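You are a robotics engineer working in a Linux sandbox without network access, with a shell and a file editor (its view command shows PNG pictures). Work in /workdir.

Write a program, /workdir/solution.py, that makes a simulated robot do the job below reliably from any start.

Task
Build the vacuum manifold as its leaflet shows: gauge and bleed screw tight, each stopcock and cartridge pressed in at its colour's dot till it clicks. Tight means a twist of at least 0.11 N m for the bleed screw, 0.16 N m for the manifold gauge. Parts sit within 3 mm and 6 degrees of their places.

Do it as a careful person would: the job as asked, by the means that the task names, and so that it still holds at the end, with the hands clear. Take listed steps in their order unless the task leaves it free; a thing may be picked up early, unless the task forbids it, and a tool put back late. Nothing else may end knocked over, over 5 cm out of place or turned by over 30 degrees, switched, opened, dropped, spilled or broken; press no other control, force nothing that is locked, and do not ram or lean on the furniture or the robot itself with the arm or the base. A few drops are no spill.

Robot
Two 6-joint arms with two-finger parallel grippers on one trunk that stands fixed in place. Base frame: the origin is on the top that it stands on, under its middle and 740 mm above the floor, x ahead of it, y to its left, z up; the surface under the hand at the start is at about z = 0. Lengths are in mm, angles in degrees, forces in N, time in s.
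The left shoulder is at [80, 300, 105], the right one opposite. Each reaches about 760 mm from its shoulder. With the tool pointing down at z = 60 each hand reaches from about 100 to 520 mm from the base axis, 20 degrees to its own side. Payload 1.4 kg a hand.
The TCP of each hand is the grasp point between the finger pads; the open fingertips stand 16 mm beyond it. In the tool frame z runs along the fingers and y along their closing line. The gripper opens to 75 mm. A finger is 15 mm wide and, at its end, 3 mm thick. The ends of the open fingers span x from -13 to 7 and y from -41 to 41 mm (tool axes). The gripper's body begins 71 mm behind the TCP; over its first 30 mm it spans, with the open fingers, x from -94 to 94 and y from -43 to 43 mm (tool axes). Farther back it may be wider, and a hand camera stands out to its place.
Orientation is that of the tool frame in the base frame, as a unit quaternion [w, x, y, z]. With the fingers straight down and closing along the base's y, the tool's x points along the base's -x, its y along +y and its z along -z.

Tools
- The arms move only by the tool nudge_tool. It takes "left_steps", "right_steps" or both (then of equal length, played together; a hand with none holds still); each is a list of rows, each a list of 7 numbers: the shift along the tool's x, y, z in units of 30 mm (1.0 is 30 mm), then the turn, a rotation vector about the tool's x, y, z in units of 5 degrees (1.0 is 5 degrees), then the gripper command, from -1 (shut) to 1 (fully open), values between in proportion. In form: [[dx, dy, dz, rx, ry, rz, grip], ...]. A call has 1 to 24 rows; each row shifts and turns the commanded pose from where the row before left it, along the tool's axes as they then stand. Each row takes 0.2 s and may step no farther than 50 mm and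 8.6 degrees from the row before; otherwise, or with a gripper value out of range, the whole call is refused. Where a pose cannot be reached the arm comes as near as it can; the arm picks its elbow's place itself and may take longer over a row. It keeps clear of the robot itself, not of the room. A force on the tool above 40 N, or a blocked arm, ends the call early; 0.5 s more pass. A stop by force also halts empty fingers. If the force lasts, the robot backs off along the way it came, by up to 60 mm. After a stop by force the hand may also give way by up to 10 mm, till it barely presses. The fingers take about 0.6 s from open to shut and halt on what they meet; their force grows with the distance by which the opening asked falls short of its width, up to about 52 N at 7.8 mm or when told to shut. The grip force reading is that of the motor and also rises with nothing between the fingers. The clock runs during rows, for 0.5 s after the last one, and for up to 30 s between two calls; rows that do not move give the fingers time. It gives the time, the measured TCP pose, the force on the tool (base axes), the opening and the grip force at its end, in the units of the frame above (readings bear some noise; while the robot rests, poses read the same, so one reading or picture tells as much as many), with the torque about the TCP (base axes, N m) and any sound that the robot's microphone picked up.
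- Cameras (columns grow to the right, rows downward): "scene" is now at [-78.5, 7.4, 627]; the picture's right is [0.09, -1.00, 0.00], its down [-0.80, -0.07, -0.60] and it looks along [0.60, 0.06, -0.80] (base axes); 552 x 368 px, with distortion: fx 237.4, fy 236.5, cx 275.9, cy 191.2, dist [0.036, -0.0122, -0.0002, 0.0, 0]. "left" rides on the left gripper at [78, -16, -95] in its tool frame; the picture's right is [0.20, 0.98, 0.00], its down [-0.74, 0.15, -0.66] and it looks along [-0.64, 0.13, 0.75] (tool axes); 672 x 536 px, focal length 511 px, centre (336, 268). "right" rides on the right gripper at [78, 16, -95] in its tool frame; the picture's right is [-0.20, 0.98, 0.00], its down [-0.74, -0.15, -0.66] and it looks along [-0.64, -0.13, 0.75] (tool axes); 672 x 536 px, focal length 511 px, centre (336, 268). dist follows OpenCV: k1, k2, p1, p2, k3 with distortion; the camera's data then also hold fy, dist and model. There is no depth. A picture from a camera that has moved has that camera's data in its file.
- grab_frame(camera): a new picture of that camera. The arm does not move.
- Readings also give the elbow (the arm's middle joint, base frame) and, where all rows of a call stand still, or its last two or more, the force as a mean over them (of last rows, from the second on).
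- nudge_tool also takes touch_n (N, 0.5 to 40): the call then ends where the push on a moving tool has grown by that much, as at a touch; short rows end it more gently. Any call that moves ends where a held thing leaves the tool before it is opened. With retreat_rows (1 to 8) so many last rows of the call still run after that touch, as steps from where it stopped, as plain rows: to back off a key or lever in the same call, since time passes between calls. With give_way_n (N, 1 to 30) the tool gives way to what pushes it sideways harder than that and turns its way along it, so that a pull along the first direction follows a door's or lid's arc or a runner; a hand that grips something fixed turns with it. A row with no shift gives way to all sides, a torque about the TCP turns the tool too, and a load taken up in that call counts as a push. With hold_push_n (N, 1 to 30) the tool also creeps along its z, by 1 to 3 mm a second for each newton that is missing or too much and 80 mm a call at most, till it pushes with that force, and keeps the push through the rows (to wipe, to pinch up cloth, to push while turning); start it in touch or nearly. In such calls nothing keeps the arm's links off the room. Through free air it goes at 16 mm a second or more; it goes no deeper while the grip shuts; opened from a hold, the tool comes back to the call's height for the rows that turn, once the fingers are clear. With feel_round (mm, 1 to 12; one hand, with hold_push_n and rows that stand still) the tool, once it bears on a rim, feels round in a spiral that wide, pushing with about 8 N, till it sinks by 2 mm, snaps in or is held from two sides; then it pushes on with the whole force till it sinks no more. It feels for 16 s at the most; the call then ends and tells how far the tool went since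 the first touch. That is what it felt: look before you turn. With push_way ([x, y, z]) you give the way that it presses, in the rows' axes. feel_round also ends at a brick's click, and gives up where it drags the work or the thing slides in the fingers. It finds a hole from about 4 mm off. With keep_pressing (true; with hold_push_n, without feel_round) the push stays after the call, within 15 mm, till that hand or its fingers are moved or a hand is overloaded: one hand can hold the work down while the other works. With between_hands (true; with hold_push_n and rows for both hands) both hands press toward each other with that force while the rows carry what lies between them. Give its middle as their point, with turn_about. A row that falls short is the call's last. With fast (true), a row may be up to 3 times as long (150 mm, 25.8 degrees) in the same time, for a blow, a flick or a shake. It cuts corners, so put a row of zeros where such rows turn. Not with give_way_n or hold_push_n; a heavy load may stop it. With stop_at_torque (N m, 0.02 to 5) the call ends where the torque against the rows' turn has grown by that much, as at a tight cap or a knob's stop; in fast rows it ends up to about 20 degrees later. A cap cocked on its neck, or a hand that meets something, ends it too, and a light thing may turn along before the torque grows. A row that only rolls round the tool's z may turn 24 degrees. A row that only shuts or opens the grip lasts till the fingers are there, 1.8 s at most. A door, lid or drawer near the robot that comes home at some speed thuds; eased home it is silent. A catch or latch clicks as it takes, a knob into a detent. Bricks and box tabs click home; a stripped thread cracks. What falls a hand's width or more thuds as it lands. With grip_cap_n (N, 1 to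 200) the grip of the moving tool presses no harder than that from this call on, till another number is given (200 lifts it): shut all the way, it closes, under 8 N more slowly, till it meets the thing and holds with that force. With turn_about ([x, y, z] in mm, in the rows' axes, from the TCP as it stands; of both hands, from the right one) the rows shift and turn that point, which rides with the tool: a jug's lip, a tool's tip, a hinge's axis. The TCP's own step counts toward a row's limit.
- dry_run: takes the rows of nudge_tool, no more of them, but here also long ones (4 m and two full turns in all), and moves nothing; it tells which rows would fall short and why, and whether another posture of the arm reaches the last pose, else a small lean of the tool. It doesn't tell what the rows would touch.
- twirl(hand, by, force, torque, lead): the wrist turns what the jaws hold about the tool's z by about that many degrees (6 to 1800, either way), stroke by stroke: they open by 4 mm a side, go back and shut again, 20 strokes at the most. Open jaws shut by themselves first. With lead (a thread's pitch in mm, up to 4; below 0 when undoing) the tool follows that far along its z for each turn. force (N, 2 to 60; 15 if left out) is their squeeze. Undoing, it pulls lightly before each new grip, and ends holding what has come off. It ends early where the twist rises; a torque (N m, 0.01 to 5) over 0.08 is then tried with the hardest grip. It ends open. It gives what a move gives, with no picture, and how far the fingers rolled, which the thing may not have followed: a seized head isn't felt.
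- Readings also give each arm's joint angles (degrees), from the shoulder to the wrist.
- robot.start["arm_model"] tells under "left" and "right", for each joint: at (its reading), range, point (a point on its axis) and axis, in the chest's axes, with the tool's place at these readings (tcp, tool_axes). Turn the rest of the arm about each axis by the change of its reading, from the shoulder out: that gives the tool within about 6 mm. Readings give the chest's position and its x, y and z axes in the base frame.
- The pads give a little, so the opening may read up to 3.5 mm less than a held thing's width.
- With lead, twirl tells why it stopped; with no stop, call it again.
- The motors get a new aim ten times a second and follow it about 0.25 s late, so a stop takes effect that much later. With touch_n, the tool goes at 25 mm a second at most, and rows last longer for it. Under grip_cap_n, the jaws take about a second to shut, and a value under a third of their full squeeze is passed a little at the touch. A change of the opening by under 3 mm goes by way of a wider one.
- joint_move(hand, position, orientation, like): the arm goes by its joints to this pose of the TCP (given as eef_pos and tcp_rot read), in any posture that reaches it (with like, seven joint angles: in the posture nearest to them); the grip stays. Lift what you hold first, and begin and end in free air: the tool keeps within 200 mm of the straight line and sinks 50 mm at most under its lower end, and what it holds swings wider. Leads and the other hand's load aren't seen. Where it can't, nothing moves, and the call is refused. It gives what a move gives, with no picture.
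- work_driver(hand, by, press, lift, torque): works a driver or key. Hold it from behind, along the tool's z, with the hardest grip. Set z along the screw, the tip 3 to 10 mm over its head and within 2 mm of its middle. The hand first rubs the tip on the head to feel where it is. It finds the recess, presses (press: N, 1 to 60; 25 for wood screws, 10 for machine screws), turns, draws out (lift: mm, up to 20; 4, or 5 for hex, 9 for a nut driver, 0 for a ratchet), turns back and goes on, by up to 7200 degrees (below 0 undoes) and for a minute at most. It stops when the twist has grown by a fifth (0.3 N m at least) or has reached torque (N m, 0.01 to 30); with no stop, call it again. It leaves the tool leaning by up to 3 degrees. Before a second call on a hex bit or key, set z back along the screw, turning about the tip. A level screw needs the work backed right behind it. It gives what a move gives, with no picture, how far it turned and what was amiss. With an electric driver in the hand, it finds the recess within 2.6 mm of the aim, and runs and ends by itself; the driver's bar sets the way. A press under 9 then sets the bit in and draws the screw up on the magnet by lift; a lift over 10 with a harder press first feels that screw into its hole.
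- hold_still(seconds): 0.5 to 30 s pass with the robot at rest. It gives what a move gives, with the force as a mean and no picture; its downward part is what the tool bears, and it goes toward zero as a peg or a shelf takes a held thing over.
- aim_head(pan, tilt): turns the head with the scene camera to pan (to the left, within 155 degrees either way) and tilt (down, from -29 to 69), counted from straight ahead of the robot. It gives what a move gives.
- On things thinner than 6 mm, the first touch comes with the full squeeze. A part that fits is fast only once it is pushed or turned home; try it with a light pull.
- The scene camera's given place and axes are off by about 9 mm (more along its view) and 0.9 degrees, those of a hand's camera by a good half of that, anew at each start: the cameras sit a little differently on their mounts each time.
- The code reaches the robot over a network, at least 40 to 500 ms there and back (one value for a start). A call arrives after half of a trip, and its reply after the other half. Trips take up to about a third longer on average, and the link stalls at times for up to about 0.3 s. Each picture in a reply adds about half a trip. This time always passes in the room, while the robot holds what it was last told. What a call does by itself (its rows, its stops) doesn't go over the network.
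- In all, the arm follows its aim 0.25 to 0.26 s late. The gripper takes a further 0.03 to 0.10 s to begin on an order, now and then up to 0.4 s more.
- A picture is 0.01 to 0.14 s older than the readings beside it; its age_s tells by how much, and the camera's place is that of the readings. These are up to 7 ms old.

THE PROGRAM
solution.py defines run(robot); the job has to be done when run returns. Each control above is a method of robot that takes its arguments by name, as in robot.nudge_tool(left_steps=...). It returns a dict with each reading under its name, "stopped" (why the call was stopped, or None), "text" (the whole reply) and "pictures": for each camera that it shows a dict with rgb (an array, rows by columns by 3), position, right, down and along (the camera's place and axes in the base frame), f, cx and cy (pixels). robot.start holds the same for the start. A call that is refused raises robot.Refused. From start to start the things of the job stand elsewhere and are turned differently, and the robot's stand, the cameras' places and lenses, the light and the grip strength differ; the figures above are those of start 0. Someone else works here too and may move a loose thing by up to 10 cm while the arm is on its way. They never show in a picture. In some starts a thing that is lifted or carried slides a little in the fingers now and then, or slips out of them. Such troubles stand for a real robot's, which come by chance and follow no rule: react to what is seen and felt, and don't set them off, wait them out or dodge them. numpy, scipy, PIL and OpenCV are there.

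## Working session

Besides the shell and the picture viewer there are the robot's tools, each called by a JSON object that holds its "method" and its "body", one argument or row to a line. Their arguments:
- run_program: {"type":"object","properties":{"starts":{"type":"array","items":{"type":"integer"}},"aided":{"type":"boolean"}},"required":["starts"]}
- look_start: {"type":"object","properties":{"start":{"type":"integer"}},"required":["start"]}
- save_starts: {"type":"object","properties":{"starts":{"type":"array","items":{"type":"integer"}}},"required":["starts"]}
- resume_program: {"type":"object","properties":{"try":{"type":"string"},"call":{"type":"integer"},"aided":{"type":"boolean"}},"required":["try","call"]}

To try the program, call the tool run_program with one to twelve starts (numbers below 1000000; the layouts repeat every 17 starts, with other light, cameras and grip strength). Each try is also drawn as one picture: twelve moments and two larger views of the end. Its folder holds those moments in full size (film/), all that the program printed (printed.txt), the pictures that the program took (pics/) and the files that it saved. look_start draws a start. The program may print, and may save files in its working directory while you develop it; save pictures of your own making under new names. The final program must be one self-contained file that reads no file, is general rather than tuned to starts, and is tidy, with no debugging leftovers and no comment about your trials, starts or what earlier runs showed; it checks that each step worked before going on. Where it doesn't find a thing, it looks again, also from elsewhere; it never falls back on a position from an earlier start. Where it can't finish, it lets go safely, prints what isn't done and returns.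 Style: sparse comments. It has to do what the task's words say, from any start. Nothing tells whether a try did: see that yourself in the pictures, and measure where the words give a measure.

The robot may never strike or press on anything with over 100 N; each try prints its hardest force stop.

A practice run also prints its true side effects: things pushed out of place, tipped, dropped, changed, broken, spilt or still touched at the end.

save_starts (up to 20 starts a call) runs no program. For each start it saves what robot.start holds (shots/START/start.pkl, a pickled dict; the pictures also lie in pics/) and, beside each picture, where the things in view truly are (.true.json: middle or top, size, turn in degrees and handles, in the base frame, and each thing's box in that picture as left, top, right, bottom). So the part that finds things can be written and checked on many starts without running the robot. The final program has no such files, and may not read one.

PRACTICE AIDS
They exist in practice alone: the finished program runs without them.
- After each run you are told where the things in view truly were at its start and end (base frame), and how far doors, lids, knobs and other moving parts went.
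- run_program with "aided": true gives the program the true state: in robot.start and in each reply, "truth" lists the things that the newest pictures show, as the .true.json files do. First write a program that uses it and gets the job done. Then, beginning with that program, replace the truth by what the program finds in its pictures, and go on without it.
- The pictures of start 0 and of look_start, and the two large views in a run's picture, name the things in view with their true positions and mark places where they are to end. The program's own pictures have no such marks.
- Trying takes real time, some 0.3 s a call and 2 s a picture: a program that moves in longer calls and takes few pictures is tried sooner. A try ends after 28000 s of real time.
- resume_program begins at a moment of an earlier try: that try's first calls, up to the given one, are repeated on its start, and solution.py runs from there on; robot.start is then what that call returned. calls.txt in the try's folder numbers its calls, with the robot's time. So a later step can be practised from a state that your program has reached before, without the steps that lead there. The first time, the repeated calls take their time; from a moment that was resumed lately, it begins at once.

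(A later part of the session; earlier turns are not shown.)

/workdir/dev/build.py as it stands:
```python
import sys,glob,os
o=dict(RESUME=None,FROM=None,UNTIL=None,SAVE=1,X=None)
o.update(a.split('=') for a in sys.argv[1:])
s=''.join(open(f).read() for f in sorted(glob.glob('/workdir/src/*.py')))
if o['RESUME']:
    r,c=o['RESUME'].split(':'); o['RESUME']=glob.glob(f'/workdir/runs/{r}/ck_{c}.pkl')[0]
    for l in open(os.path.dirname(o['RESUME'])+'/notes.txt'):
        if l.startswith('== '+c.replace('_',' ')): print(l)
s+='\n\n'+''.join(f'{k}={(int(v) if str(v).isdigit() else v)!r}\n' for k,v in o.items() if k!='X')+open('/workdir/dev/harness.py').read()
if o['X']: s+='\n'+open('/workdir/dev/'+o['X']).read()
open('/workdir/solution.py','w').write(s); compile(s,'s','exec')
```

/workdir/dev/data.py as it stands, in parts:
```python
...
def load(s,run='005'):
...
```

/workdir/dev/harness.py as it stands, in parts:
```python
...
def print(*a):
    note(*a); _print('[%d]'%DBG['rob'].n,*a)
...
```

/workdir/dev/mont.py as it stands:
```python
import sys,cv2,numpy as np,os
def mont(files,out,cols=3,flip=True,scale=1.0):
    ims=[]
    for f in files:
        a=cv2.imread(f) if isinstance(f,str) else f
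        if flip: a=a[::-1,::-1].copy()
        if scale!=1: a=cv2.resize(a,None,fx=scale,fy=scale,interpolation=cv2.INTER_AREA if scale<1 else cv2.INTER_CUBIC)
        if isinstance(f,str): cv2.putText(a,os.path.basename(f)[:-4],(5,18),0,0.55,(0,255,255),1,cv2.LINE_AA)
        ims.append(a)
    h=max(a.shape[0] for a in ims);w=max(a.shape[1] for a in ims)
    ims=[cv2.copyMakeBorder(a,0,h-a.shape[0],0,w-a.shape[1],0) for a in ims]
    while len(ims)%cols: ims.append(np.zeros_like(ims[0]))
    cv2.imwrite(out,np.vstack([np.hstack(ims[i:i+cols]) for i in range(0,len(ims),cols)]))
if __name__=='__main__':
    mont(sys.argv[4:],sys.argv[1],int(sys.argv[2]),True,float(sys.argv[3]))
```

```bash
cd /workdir; cat dev/harness.py; sed -n 60,298p src/e_vision.py; cat src/b_arm.py
```

```text
import pickle, time, sys, io, traceback, re
np.set_printoptions(precision=1,suppress=True,linewidth=200)
NOTES=open('notes.txt','w')
_print=print
def note(*a):
    _print('  [%d]'%DBG['rob'].n,*['%.1f'%v if isinstance(v,float) else v for v in a],file=NOTES,flush=True)
def print(*a):
    note(*a); _print('[%d]'%DBG['rob'].n,*a)
class Rob:
    def __init__(s,robot): s.r=robot; s.start=robot.start; s.Refused=robot.Refused; s.n=0; s.log=[]; s.truth={}
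    def __getattr__(s,name):
        def call(**k):
            try: r=getattr(s.r,name)(**k)
            except s.Refused as e:
                note('REFUSED',name,str(e)[:200]); raise
            s.n+=1
            for t in r.get('truth') or []: s.truth[t['name']]=t
            s.log.append((s.n,name,k,{a:b for a,b in r.items() if a not in('pictures',)}))
            for l in r['text'].split('\n'):
                if name!='grab_frame' and not re.match(r'(t:|left_|right_|chest|head pan|truth|(left|right) joints allow)',l): note('<%s> %s'%(name,l[:260]))
            return r
        return call
class Pk(pickle.Pickler):
    def persistent_id(s,o): return 'robot' if isinstance(o,(Rob,Picture)) else None
def unpickle(f,rob):
    class U(pickle.Unpickler):
        def persistent_load(s,i): return rob
        def find_class(s,m,n): return globals()[n] if n in globals() and not m.startswith(('numpy','builtins')) else super().find_class(m,n)
    return U(f).load()
def dump(o,f):
    import types
    m=sys.modules.setdefault(Job.__module__,types.ModuleType(Job.__module__))
    for k,v in list(globals().items()):
        if isinstance(v,type): setattr(m,k,v)
    Pk(f).dump(o)
DBG=dict(pic=None,fits=[],n=0,rob=None)
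def flush():
    pic=DBG['pic']
    if pic is None: return
    k=2; a=cv2.resize(pic.rgb.astype(np.uint8)[:,:,::-1],None,fx=k,fy=k,interpolation=cv2.INTER_CUBIC)
    txt=[]
    for g,f in DBG['fits']:
        e=f.edges; ok=getattr(f,'seen',None)
        if ok is None or len(ok)!=e.n: ok=np.zeros(e.n,bool)
        for uv,o in zip(e.uv,ok): cv2.circle(a,tuple(((uv+.5)*k*4-2).astype(int)),6 if pic.grain==1 else 3,((0,255,0) if getattr(f,'good',1) else (255,255,0)) if o else (0,0,255),-1,cv2.LINE_AA,2)
        txt.append('%s %.2f n%d s%.0f%s'%(g,f.share,f.count,f.surprise,'' if getattr(f,'good',1) else ' BAD'))
        FITLOG.append((DBG['n'],pic.grain,g,f.share,f.count,e.n,f.surprise,getattr(f,'good',None)))
    if pic.rgb.shape[1]>600: a=a[::-1,::-1].copy()
    for i,t in enumerate(['call %d'%DBG['n']]+txt): cv2.putText(a,t,(8,30+30*i),0,.9,(0,255,255),2,cv2.LINE_AA)
    cv2.imwrite('d%04d.jpg'%DBG['n'],a,[1,70])
    bad=[t for t in txt if 'BAD' in t]
    if bad: note('pic',DBG['n'],'; '.join(bad))
    DBG['pic']=None
_fit=World.fit
def fit_(s,pic,group,*a,**k):
    if DBG['pic'] is None or DBG['n']!=DBG['rob'].n:
        flush(); DBG.update(pic=pic,fits=[],n=DBG['rob'].n)
        if SAVE:
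            for m in s.arms: m.reply={k_:v for k_,v in m.reply.items() if k_!='pictures'}
            with open('w%04d.pkl'%DBG['n'],'wb') as f: dump((s,{**vars(pic),'rgb':cv2.imencode('.jpg',pic.rgb.astype(np.uint8),[1,97,cv2.IMWRITE_JPEG_SAMPLING_FACTOR,cv2.IMWRITE_JPEG_SAMPLING_FACTOR_444])[1],'blurs':{}}),f)
    f=_fit(s,pic,group,*a,**k); DBG['fits'].append((getattr(group[0],'name','fingers'),f)); return f
World.fit=fit_
_glance=Job.glance
def glance_(s,*a,**k):
    r=_glance(s,*a,**k); flush(); return r
Job.glance=glance_
_note=Arm.take_in
def note_(s,reply):
    _note(s,reply)
    if hasattr(s,'aim'): AIMS.append((DBG['rob'].n,s.side,s.aim.copy(),s.q.copy(),np.r_[reply[s.side+'_ft_force'],reply[s.side+'_wrist_torque']],s.held and s.held.name,s.pose.p,s.pose.R,s.held and s.held.pose.p,s.held and s.held.pose.R))
Arm.take_in=note_; AIMS=[]; FITLOG=[]
def checkpoint(job,name):
    with open('ck_%s.pkl'%name.replace(' ','_'),'wb') as f: dump((job,name,DBG['rob'].n),f)
    _print('==',name,'call',DBG['rob'].n,'%.0fs'%(time.time()-T0),'cpu %.0f'%time.process_time(),file=NOTES,flush=True)
T0=time.time()
def run(robot):
    rob=DBG['rob']=Rob(robot); skip=None; job=None
    try:
        if RESUME:
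            job,skip,rob.n=unpickle(open(RESUME,'rb'),rob); skip=FROM or skip
        else:
            job=Job(rob); job.survey()
        for step in LEAFLET:
            if skip and step.part!=skip: continue
            skip=None
            checkpoint(job,step.part)
            if step.part==UNTIL: break
            job.do(step)
        else:
            for arm in job.world.arms: job.park(arm)
            print('all done')
    except Exception as e:
        note(traceback.format_exc()[-900:]); print('ENDED',repr(e))
        if job:
            for side in('scene','left','right'): rob.grab_frame(camera=side)
            checkpoint(job,'end')
    flush(); pickle.dump((rob.log,AIMS,FITLOG),open('log.pkl','wb'))
        return unit(np.concatenate([xy, np.ones_like(xy[..., :1])], -1) @ self.pose.R.T)

    def inside(self, uv, margin=3):
        return ((uv > margin) & (uv < self.size - 1 - margin)).all(-1)

    def flow(self, pts, centre):
        """Pixel motion of the points for a small motion about the centre: n by 2 by 6."""
        uv = self.project(pts)
        shift = np.stack([self.project(pts + .01 * e) - uv for e in np.eye(3)], -1) / .01
        turn = np.stack([np.cross(e, pts - centre) for e in np.eye(3)], -1) * DEG
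        return np.concatenate([shift, shift @ turn], -1)


def wall_in(pic):
    """The y at which the blue of the table ends on the right."""
    xs, ys = np.meshgrid(np.arange(0, 500, 8.), np.arange(-370, -560, -2.))
    level = lookup(pic.blurred(.6), pic.project(np.stack([xs, ys, 0 * xs], -1)))
    blue = level[..., 2] - level[..., 0]
    return ys[3 + np.clip(blue[:-6] - blue[6:], 0, .3).mean(1).argmax(), 0]


def render(scene, eye, rays):
    """The distance and the colour of what each ray should meet."""
    reach = eye[2] / np.maximum(-rays[:, 2], .05)
    colours = np.tile(np.array(TABLE, float), (len(rays), 1))
    for shape, pose in scene:
        for solid in shape.solids:
            if solid.colour is not None:
                t = solid.hit(pose.inv() @ eye, rays @ pose.R)
                colours[t < reach], reach = solid.colour, np.minimum(t, reach)
    return reach, colours


def relief(scene):
    """A function that gives the height of the scene over points of the table."""
    steps, eye = np.arange(-600, 601, 3.), Z * 1e6
    rays = unit(np.stack(np.meshgrid(steps, steps, -eye[2], indexing='ij'), -1).reshape(-1, 3))
    heights = (eye[2] + rays[:, 2] * render(scene, eye, rays)[0]).reshape(len(steps), -1)
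    return lambda pts: heights[tuple(np.clip(np.moveaxis(pts, -1, 0)[:2] / 3 + 200.5, 0, 400).astype(int))]


def facing_edges(shape, pose, eye):
    """The edge points of one shape that show from the eye if nothing hides them, in the outer frame."""
    e = shape.edges
    eye = pose.inv() @ eye
    p, a, b, kind = e['p'].copy(), e['a'], e['b'].copy(), e['kind']
    limb, rim = kind == Shape.LIMB, kind == Shape.RIM
    tangent = unit(np.cross(a, b))
    to_eye = eye - p[limb]
    to_eye -= a[limb] * (to_eye * a[limb]).sum(1, keepdims=True)
    c = np.minimum(e['radius'][limb] / np.linalg.norm(to_eye, axis=1), .99)[:, None]
    b[limb] = unit(to_eye) * c + np.cross(a[limb], unit(to_eye)) * np.sqrt(1 - c * c)
    p[limb] += b[limb] * e['radius'][limb, None]
    tangent[limb] = a[limb]
    view = unit(eye - p)
    front_a, front_b = (a * view).sum(1), (b * view).sum(1)
    crease = rim & (front_a > 0) & (front_b > 0)
    weight = e['weight'] * np.where(crease, e['crease'] * (np.minimum(front_a, front_b) > .15), 1)
    keep = np.where(rim, np.maximum(front_a, front_b) > 0, (kind != Shape.MARK) | (front_a > .15)) & (weight > 0)
    inner, outer = e['inner'].copy(), e['outer'].copy()
    inner[(rim & (front_a < .05) | limb) & (outer[:, 0] < 0)] *= .8
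    outer[crease] = inner[crease] * .7
    outward = np.where((rim & ~crease)[:, None], a + b, b)
    found = dict(pts=pose @ p, tangent=tangent @ pose.R.T, outward=outward @ pose.R.T, inner=inner, outer=outer,
                 weight=weight, owner=e['owner'], thick=e['thick'], shiny=(e['inner'][:, None] == SHINY).all(2).any(1))
    return {k: v[keep] for k, v in found.items()}


class Edges:
    """The edge points that a picture should show of some (shape, pose) pairs among the others."""

    def __init__(self, pic, members, others, limit=None):
        eye = pic.pose.p
        parts = [facing_edges(shape, pose, eye) for shape, pose in members]
        self.member = np.concatenate([np.full(len(part['pts']), i) for i, part in enumerate(parts)])
        for key in parts[0]:
            setattr(self, key, np.concatenate([part[key] for part in parts]))
        self.uv = pic.project(self.pts)
        normal = unit(pic.project(self.pts + .1 * self.tangent) - self.uv)[:, ::-1] * [1, -1]
        self.normal = normal * np.sign(((pic.project(self.pts + .1 * self.outward) - self.uv) * normal).sum(1))[:, None]
        self.reach = np.linalg.norm(self.pts - eye, axis=1)
        self.keep(pic.inside(self.uv, 5) & ((self.pts - eye) @ pic.pose.R[:, 2] > 30))
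        rays = pic.rays(np.vstack([self.uv + s * self.normal for s in (0, 3, -3)]))
        hidden, nearest = np.zeros(self.n, bool), np.full(self.n, np.inf)
        ground = eye - rays[self.n:2 * self.n] * eye[2] / np.minimum(rays[self.n:2 * self.n, 2:], -1e-3)
        behind = np.where((ground[:, :1] < 620) & (ground[:, 1:2] > -500), TABLE, WALL).astype(float)
        for m, (shape, pose) in enumerate(members + others):
            origin, local = pose.inv() @ eye, rays @ pose.R
            own = self.member == m
            for i, solid in enumerate(shape.solids):
                if solid.colour is not None:
                    t = np.where(own & (self.owner == i), np.inf, solid.hit(origin, local).reshape(3, -1))
                    hidden |= np.where(own, t[0] < self.reach - 1.5, (t[0] < self.reach - 2) | (t.min(0) < self.reach - 6))
                    behind[t[1] < nearest] = solid.colour
                    nearest = np.minimum(nearest, t[1])
        step = contrast(shade(self.inner) - shade(np.where(self.outer[:, :1] < 0, behind, self.outer)))
        self.hue_only = np.clip(2.5 * np.linalg.norm(step - step.mean(1, keepdims=True), axis=1) - 1, 0, .8)
        self.step = step - self.hue_only[:, None] * step.mean(1, keepdims=True)
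        self.half = self.thick / 2 * pic.f[0] / self.reach
        shadowed = (behind == BLACK).all(1) & (nearest < self.reach + 20) & (self.outer[:, 0] < 0)
        self.keep(~hidden & ~shadowed & (self.shiny | (np.linalg.norm(step, axis=1) > .13)))
        if limit and self.n > limit:
            self.keep(np.linspace(0, self.n - 1, limit).astype(int))

    def keep(self, which):
        for key, value in list(vars(self).items()):
            if isinstance(value, np.ndarray):
                setattr(self, key, value[which])
        self.n = len(self.pts)

    def match(self, inside, outside):
        """How well the shades across each edge agree with what is expected there, from 0 to 1."""
        size = np.linalg.norm(self.step, axis=1)[:, None].astype(np.float32) + 1e-6
        seen = inside - outside
        square, total = np.einsum('ngk,ngk->ng', seen, seen), seen[..., 0] + seen[..., 1] + seen[..., 2]
        keep = 1 - self.hue_only[:, None].astype(np.float32)
        step = (self.step - self.hue_only[:, None] * self.step.mean(1, keepdims=True)).astype(np.float32)
        along = np.maximum(np.einsum('ngk,nk->ng', seen, step) / size, 0)
        cos = along / (np.sqrt(np.maximum(square - (1 - keep * keep) * total * total / 3, 0)) + .02)
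        quality = cos * cos * cos * np.tanh(along / (.3 * size + .03))
        quality[self.shiny] = .6 * np.tanh(square[self.shiny] / .1 ** 2) + .3 * quality[self.shiny]
        return quality

    def score(self, pic, shifts, scale):
        """Mean agreement for each of many guesses; shifts is points by guesses by 2."""
        image = pic.blurred(scale * .6)
        uv = self.uv[:, None] + shifts
        inward = (self.normal * np.minimum(scale, self.half)[:, None])[:, None]
        score = self.match(lookup(image, uv - inward), lookup(image, uv + self.normal[:, None] * scale))
        return self.weight @ np.where(pic.inside(uv), score, .15) / self.weight.sum()

    def profiles(self, pic, span):
        """Offset along its normal and quality of each candidate edge near each point."""
        s = np.arange(-2 * span - 4, 2 * span + 5) / 2
        uv = self.uv[:, None] + s[None, :, None] * self.normal[:, None]
        side = self.normal[:, None, ::-1] * [1, -1]
        rgb = sum(lookup(pic.rgb, uv + k * side) for k in (-1, 0, 1)) / 3
        level = contrast(shade(rgb))
        quality = self.match(level[:, 1:-7], level[:, 7:-1])
        strength = np.linalg.norm(rgb[:, 1:-5] - rgb[:, 5:-1], axis=-1)
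        left, mid, right = strength[:, :-2], strength[:, 1:-1], strength[:, 2:]
        peak = (mid >= left) & (mid > right)
        offset = s[4:-4] + .25 * (left - right) / np.where(peak, left - 2 * mid + right, -1)
        return np.where(peak, offset, 0), np.where(peak, quality, 0)


def search(pic, edges, centre, cov, rng):
    """The small motion that brings the edges onto the picture, sought over the whole spread cov."""
    root = np.linalg.cholesky(cov)
    basis = pic.flow(edges.pts, centre) @ root
    _, sizes, axes = np.linalg.svd(basis.reshape(-1, 6) / np.sqrt(edges.n), full_matrices=False)
    basis = (basis @ axes.T).astype(np.float32)
    guesses, spread = np.zeros((1, 6)), np.full(6, 1.3)
    for i, scale in enumerate([s for s in (8, 4.5, 2.5) if sizes[0] > .8 * s] + [1.5]):
        for count in (3000, 700) if i == 0 and scale > 4 else (500, 300):
            tries = guesses[rng.integers(len(guesses), size=count)] + rng.normal(size=(count, 6)) * spread
            tries[:len(guesses)] = guesses
            shifts = (basis @ tries.T.astype(np.float32)).transpose(0, 2, 1)
            guesses = tries[np.argsort(.002 * (tries ** 2).sum(1) - edges.score(pic, shifts, scale))[:12]]
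            spread = np.minimum(.6 * scale / np.maximum(sizes, 1e-6), .6)
    return root @ axes.T @ guesses[0]


def hunt(pic, members, others, heights, middle, half, yaws, step):
    """Likely places on the bare table, best first, for (shape, pose) pairs; each yaw stands for 30 degrees."""
    size = max(np.linalg.norm((pose @ shape.skin)[:, :2], axis=1).max() for shape, pose in members)
    cells = np.ceil(np.divide(half, 70)).astype(int)
    spans = [(np.arange(n) - (n - 1) / 2) * 2 * h / n for h, n in zip(half, cells)]
    extent = [*np.divide(half, cells), 15.]
    counts = [int(2 * extent[0] / step) + 1, int(2 * extent[1] / step) + 1, int(30 * DEG * size / step / 1.3) + 1]
    grid = np.array(list(itertools.product(*((np.arange(n) - (n - 1) / 2) * 2 * e / n for e, n in zip(extent, counts)))))
    turn, shift = np.exp(1j * DEG * grid[:, 2]), grid[:, 0] + 1j * grid[:, 1]
    found = []
    for dx, dy, yaw in itertools.product(*spans, yaws):
        x, y = middle[0] + dx, middle[1] + dy
        edges = Edges(pic, [(shape, flat(x, y, 0, yaw) @ pose) for shape, pose in members], others, 64)
        if edges.n < 20:
            continue
        plan = np.outer(edges.pts[:, 0] - x + 1j * (edges.pts[:, 1] - y), turn) + shift
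        pts = np.stack([plan.real + x, plan.imag + y, np.broadcast_to(edges.pts[:, 2:], plan.shape)], -1)
        scale = min((1.5, 2.5, 4.5, 8), key=lambda s: abs(s - .8 * step * pic.f[0] / edges.reach.mean()))
        scores = edges.score(pic, pic.project(pts) - edges.uv[:, None], scale) * ((heights(pts) > 3).mean(0) < .12)
        gx, gy, gyaw = grid[scores.argmax()]
        found.append((scores.max(), flat(x + gx, y + gy, 0, yaw + gyaw)))
    return [pose for _, pose in sorted(found, key=lambda pair: -pair[0])]


def best_fit(pic, members, others, cov, rng):
    """Fits (shape, pose) pairs as one rigid thing to a picture, near where they are expected."""
    cov = cov + 1e-6 * np.eye(6)
    origin, edges = members[0][1], Edges(pic, members, others, 160)
    starts = [np.zeros(6)]
    if edges.n >= 12:
        starts.append(search(pic, edges, origin.p, cov, rng))
        if np.abs(pic.flow(edges.pts, origin.p) @ starts[1]).max() < 1.5:
            del starts[0]
    return max((Fit(pic, members, others, cov, start) for start in starts), key=lambda fit: fit.share - .004 * fit.surprise)


class Fit:
    """Draws the edges of the members onto those in the picture, beginning with a given motion."""

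    def __init__(self, pic, members, others, cov, motion):
        self.origin, self.motion = members[0][1], motion
        self.share, self.count, self.surprise = 0., 0, 0.
        prior = np.linalg.inv(cov)
        for span, sigmas in ((7, (2.5, 2, 1.5, 1.2)), (4, (1.5, 1.1, .8, .7, .7))):
            change = self.pose @ self.origin.inv()
            self.edges = Edges(pic, [(shape, change @ pose) for shape, pose in members], others)
            if self.edges.n < 12:
                self.share = 0.
                return
            self.refine(pic, prior, span, sigmas)
        self.surprise = float(self.motion @ prior @ self.motion)

    @property
    def pose(self):
        return self.origin.moved(self.motion)

    def refine(self, pic, prior, span, sigmas):
        edges = self.edges
        offset, quality = edges.profiles(pic, span)
        J = np.einsum('nk,nkj->nj', edges.normal, pic.flow(edges.pts, self.pose.p))
        step, rows = np.zeros(6), np.arange(edges.n)
        for sigma in sigmas:
            chance = quality * np.exp(-((offset - (J @ step)[:, None]) / sigma) ** 2 / 3)
            best = chance.argmax(1)
            self.offsets, sure = offset[rows, best], chance[rows, best]
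            w = edges.weight * sure / (sure + .08)
            self.weights = w = w / np.sqrt(1 + w.sum() / 40) / .6 ** 2
            self.info, pull = J.T @ (w[:, None] * J), J.T @ (w * self.offsets)
            step = np.linalg.solve(self.info + prior, pull - prior @ self.motion)
        self.pull = pull + self.info @ self.motion
        self.motion = self.pose.moved(step).minus(self.origin)
        self.seen = sure > .2
        self.share, self.count = float(edges.weight @ self.seen / edges.weight.sum()), int(self.seen.sum())
        ways = unit(J[:, :2]) * np.sqrt(edges.weight)[:, None]
        found, due = (v.T @ v + 1.5 * np.eye(2) for v in (ways[self.seen], ways))
        self.share = min(self.share, 1.4 * np.linalg.eigvals(np.linalg.solve(due, found)).real.min())

# ---------------------------------------------------------------- kinematics

JOINTS = [0, 1, 3, 4, 5, 6]
BEYOND = np.triu(np.ones((6, 6))) * [0, 1.47, .98, .47, .4, .7]  # kg of the links that each joint bears


class Chain:
    """An arm's joints, from the model that the robot gives."""

    def __init__(self, start, side):
        model = start['arm_model'][side]
        chest = np.array(start['chest position'])
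        self.at = np.array(model['at'])[JOINTS]
        self.range = np.array(model['range'])[JOINTS]
        self.points = np.array(model['point'])[JOINTS] + chest
        self.axes = unit(np.array(model['axis'])[JOINTS])
        self.tool = Pose(model['tcp'] + chest, Rotation.from_matrix(np.array(model['tool_axes']).T).as_matrix())
        self.twists = np.array([np.vstack([np.column_stack([skew(axis), np.cross(point, axis)]), np.zeros(4)])
                                for point, axis in zip(self.points, self.axes)])

    def skeleton(self, q):
        """The joints' points and axes and the tool's pose, for one set of angles or a row of them."""
        angle = np.moveaxis(q - self.at, -1, 0)[..., None, None] * DEG
        twists = self.twists if angle.ndim == 3 else self.twists[:, None]
        links = np.eye(4) + np.sin(angle) * twists + (1 - np.cos(angle)) * (twists @ twists)
        for i in range(1, 6):
            links[i] = links[i - 1] @ links[i]
        R, p = links[..., :3, :3], links[..., :3, 3]
        points, axes = (np.einsum('j...ab,jb->j...a', R, v) for v in (self.points, self.axes))
        return points + p, axes, Pose(p[-1], R[-1]) @ self.tool

    def forward(self, q):
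        return self.skeleton(q)[2]

    def jacobian(self, q):
        """The tool's pose and its motion (mm, degrees) for each degree of each joint."""
        points, axes, tool = self.skeleton(q)
        return tool, np.vstack([np.cross(axes, tool.p - points).T * DEG, axes.T])

    def weight_torques(self, q):
        """Rough torques (N m) that the arm's own weight puts on its joints."""
        p, axes, tool = self.skeleton(q)
        centres = np.array([p[0], *(p[1:4] + p[2:5]) / 2, p[5], tool.p + tool.R @ [-40, 0, -95]])
        lever = np.einsum('jk,k...->j...', BEYOND, centres) - np.einsum('jk,j...->j...', BEYOND, p)
        return .00981 * (lever[..., 0] * axes[..., 1] - lever[..., 1] * axes[..., 0]).T

    def inverse(self, goal, q, margin, offset, forward=None):
        """Joint readings for a pose if the joints lie offset from them, and what is left of the way (mm)."""
        scale = np.array([1, 1, 1, 3.5, 3.5, 3.5])
        for _ in range(40):
            pose, J = self.jacobian(q + offset)
            miss = goal.minus(forward(q) if forward else pose) * scale
            if norm(miss) < .02:
                break
            J = J * scale[:, None]
            step = np.linalg.solve(J.T @ J + .003 * np.eye(6), J.T @ miss)
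            step *= min(1, 25 / np.abs(step).max())
            new = np.clip(q + step, self.range[:, 0] + margin, self.range[:, 1] - margin)
            if np.abs(new - q).max() < max(1e-3, norm(miss) / 2000):
                break
            q = new
        return q, norm(miss)
```

```bash
cd /workdir; cat dev/d.py; ls runs/024_start106 | head -20; ls runs/024_start106 | grep ck; cat runs/024_start106/printed.txt | head -30; grep -n "== lid" -A60 runs/024_start106/notes.txt | cut -c1-170 | grep -v "^.*fit " | head -70; ls runs/023_start83 | grep -v jpg; cat runs/023_start83/printed.txt
```

```text
import sys,glob; sys.path.insert(0,'/workdir/dev')
from mont import *
ims=[]; r=None
for a in sys.argv[1:]:
    if '_' in a: r=glob.glob(f'/workdir/runs/{a}')[0]; continue
    fs=sorted(glob.glob(r+'/d*.jpg')); ims.append(cv2.imread(min(fs,key=lambda f:abs(int(f[-8:-4])-int(a)))))
n=len(ims)
mont(ims,'/workdir/v/a.png',min(n,3) if n!=4 else 2,False,{1:.9,2:.65,4:.6}.get(n,.42))
calls.txt
ck_chamber.pkl
ck_end.pkl
ck_insert.pkl
ck_lid.pkl
ck_vial_1.pkl
ck_vial_2.pkl
ck_vial_3.pkl
ck_vial_4.pkl
d0002.jpg
d0003.jpg
d0008.jpg
d0011.jpg
d0014.jpg
d0017.jpg
d0020.jpg
d0025.jpg
d0028.jpg
d0031.jpg
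d0034.jpg
ck_chamber.pkl
ck_end.pkl
ck_insert.pkl
ck_lid.pkl
ck_vial_1.pkl
ck_vial_2.pkl
ck_vial_3.pkl
ck_vial_4.pkl
[222] the lid slipped out of the right hand; trying again
[522] the lid is nowhere to be seen
[522] ENDED Trouble('the lid could not be fitted')
61:== lid call 206 1145s cpu 138
62-  [207] plan right cost 17 [ 4.1 -0.  25.5] [-0.1  0.  -1. ] False
63-  [209] route 36 2.1
64-  [218] before grip [-0.1  0.   0.7  0.1  0.  -0.1]
65-  [221] in hand [ 0.7  0.   2.6  0.2 -0.1 -0.1] 57.6
66-  [221] route 71 2.5
67-  [222] <nudge_tool> heard: thud
68-  [222] <nudge_tool> stopped in row 9 (right hand): the held thing left the tool; the commanded pose is now the measured one
69-  [222] the lid slipped out of the right hand; trying again
70-  [231] pic 231 base 0.08 n8 s1 BAD
71-  [234] examined 0.63 0.32 [353.3 -32.7  53. ] 43.5 True
72-  [237] pic 237 base 0.57 n137 s5 BAD
73-  [254] examined 0.63 0.20 [ 314.3 -263.3   95.7] 8.6 True
74-  [285] examined 0.81 0.12 [396.  294.3  19.8] 13.7 True
75-  [301] route 47 9.8
76-  [331] pic 331 chamber 0.84 n129 s101 BAD
77-  [331] examined 0.61 0.65 [290.4 -54.    5.7] 2.2 False
78-  [334] pic 334 base 0.48 n72 s0 BAD
79-  [338] pic 338 base 0.53 n99 s0 BAD
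80-  [341] examined 0.85 0.09 [ 370.9 -287.5   75.9] 29.6 True
81-  [365] examined 0.89 0.31 [327.2  63.   86.1] 51.9 True
82-  [377] examined 0.75 0.24 [587.2 243.7  11.1] 5.2 True
83-  [425] pic 425 right tray 0.39 n60 s0 BAD
84-  [428] examined 0.72 0.60 [336.6 -17.4  70.9] 44.5 True
85-  [433] pic 433 base 0.39 n38 s1 BAD
86-  [438] pic 438 right tray 0.50 n99 s0 BAD
87-  [441] pic 441 base 0.14 n13 s3 BAD
88-  [441] examined 0.90 0.24 [335.6 102.4  61.4] 37.4 True
89-  [471] pic 471 base 0.08 n24 s1 BAD
90-  [474] examined 0.96 0.16 [351.8 130.3  67.5] 31.4 True
91-  [522] the lid is nowhere to be seen
92-  [522] Traceback (most recent call last):
93-  File "solution.py", line 2216, in run
94-    job.do(step)
95-    ~~~~~~^^^^^^
96-  File "solution.py", line 2106, in do
97-    raise Trouble(f'the {step.part} could not be fitted')
98-<run_path>.Trouble: the lid could not be fitted
99-
100-  [522] ENDED Trouble('the lid could not be fitted')
101-== end call 525 3246s cpu 952
calls.txt
film.png
log.pkl
notes.txt
printed.txt
solution.py
w0002.pkl
w0003.pkl
w0008.pkl
w0011.pkl
w0014.pkl
w0017.pkl
w0165.pkl
w0168.pkl
[107] the chamber slipped out of the right hand; trying again
[120] FOUND [456.  32.  36.] 0 true ([458.0, 30.0, 37.0], 0)
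[132] INDUCED chamber [350.  59. 166.] 10/21
[133] the chamber slipped out of the left hand; trying again
[146] FOUND [351.  51.  54.] 0 true ([353.0, 49.0, 54.0], 0)
[190] the lid slipped out of the left hand; trying again
[515] the lid is nowhere to be seen
[516] NOTFOUND [276.  66. 141.] 6 true ([361.0, 59.0, 9.0], 180)
[516] FAILED Trouble('the lid could not be fitted')
```

```bash
cd /workdir; python dev/d.py 024_start106 225 231 234 428; ls runs/024_start106/w* | tr '\n' ' ' | sed 's/runs.024_start106.//g'; python - <<'E'
import pickle
s=pickle.load(open('shots/3/start.pkl','rb'))
print(s['arm_model']['left'])
E
```

```text
w0002.pkl w0003.pkl w0008.pkl w0011.pkl w0014.pkl w0017.pkl w0020.pkl w0025.pkl w0028.pkl w0031.pkl w0034.pkl w0037.pkl w0042.pkl w0043.pkl w0046.pkl w0048.pkl w0052.pkl w0055.pkl w0058.pkl w0060.pkl w0061.pkl w0068.pkl w0069.pkl w0074.pkl w0076.pkl w0080.pkl w0083.pkl w0086.pkl w0099.pkl w0100.pkl w0103.pkl w0105.pkl w0109.pkl w0112.pkl w0115.pkl w0124.pkl w0125.pkl w0128.pkl w0130.pkl w0135.pkl w0138.pkl w0141.pkl w0150.pkl w0151.pkl w0154.pkl w0156.pkl w0163.pkl w0166.pkl w0169.pkl w0176.pkl w0177.pkl w0182.pkl w0184.pkl w0190.pkl w0193.pkl w0196.pkl w0198.pkl w0199.pkl w0206.pkl w0207.pkl w0212.pkl w0214.pkl w0221.pkl w0225.pkl w0231.pkl w0234.pkl w0237.pkl w0242.pkl w0247.pkl w0250.pkl w0254.pkl w0263.pkl w0268.pkl w0273.pkl w0276.pkl w0282.pkl w0285.pkl w0290.pkl w0293.pkl w0301.pkl w0305.pkl w0318.pkl w0323.pkl w0328.pkl w0331.pkl w0334.pkl w0338.pkl w0341.pkl w0349.pkl w0354.pkl w0359.pkl w0362.pkl w0365.pkl w0368.pkl w0371.pkl w0374.pkl w0377.pkl w0386.pkl w0389.pkl w0392.pkl w0399.pkl w0403.pkl w0420.pkl w0425.pkl w0428.pkl w0433.pkl w0438.pkl w0441.pkl w0446.pkl w0456.pkl w0461.pkl w0466.pkl w0471.pkl w0474.pkl w0481.pkl w0484.pkl w0489.pkl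 w0492.pkl w0495.pkl w0504.pkl w0508.pkl {'at': [0.51, 25.3, 0.0, 76.32, 79.11, 89.64, 0.55], 'range': [[-148.0, 173.0], [-88.0, 118.0], [0.0, 0.0], [2.0, 175.0], [-88.0, 88.0], [2.0, 178.0], [-118.0, 118.0]], 'point': [[60.0, 300.0, -40.9], [80.0, 299.8, 0.0], [80.0, 299.8, 0.0], [192.8, 298.8, 238.7], [444.9, 296.5, 248.1], [483.4, 296.2, 173.6], [443.5, 296.4, 138.8]], 'axis': [[0.0, 0.0, -1.0], [0.0089, 1.0, 0.0], [0.0, 0.0, 0.0], [0.0089, 1.0, 0.0], [0.0089, 1.0, 0.0], [0.9999, -0.0089, -0.0129], [0.0129, 0.0062, 0.9999]], 'slides': [False, False, False, False, False, False, False], 'tcp': [397.8, 295.5, 8.4], 'tool_axes': [[-0.9999, -0.0007, 0.0129], [-0.0008, 1.0, -0.0062], [-0.0129, -0.0062, -0.9999]]}
```

View /workdir/v/a.png

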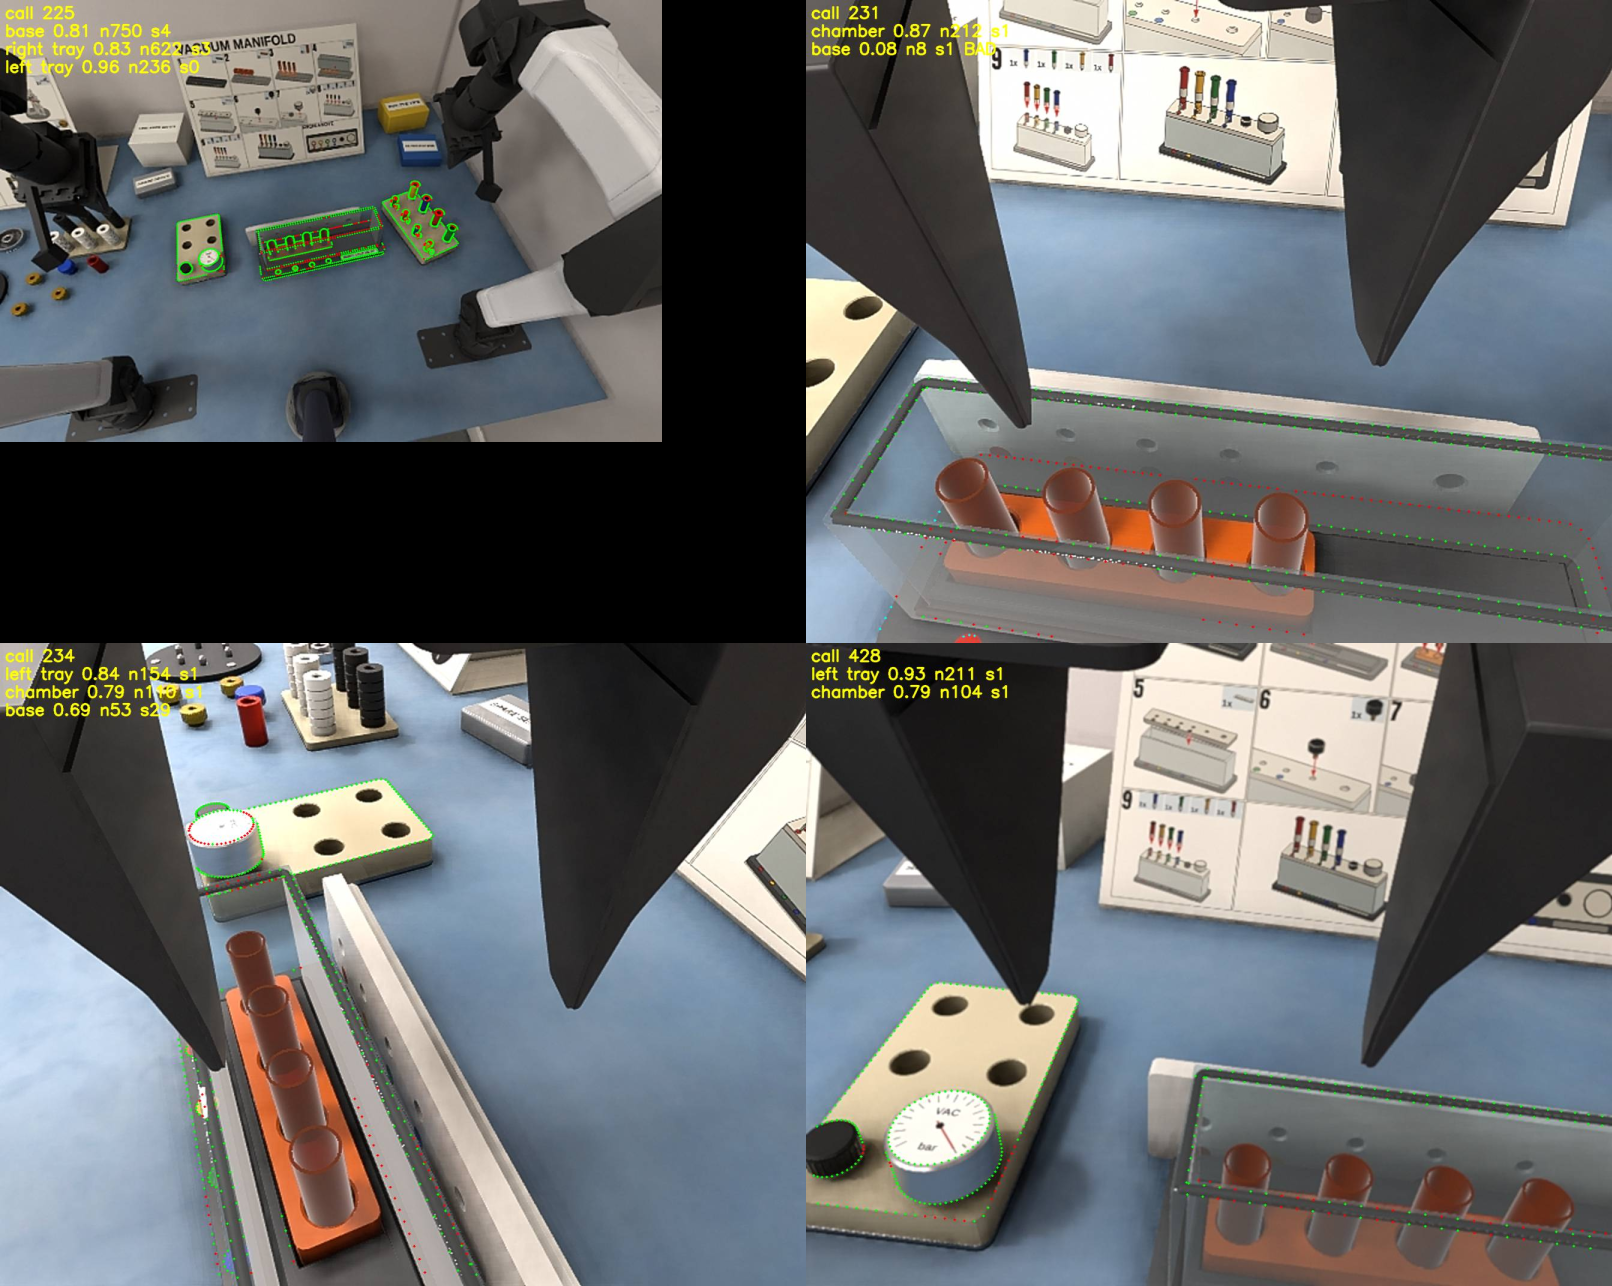

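```bash
cd /workdir; python dev/build.py && tail -5 solution.py && OMP_NUM_THREADS=1 timeout 200 python dev/smoke.py 4 2>&1 | tail -3; df -h /workdir | tail -1
```

```text
        note(traceback.format_exc()[-900:]); print('ENDED',repr(e))
        if job:
            for side in('scene','left','right'): rob.grab_frame(camera=side)
            checkpoint(job,'end')
    flush(); pickle.dump((rob.log,AIMS,FITLOG),open('log.pkl','wb'))
smoke ok
/dev/vda        252G  6.5G   75G   8% /
```

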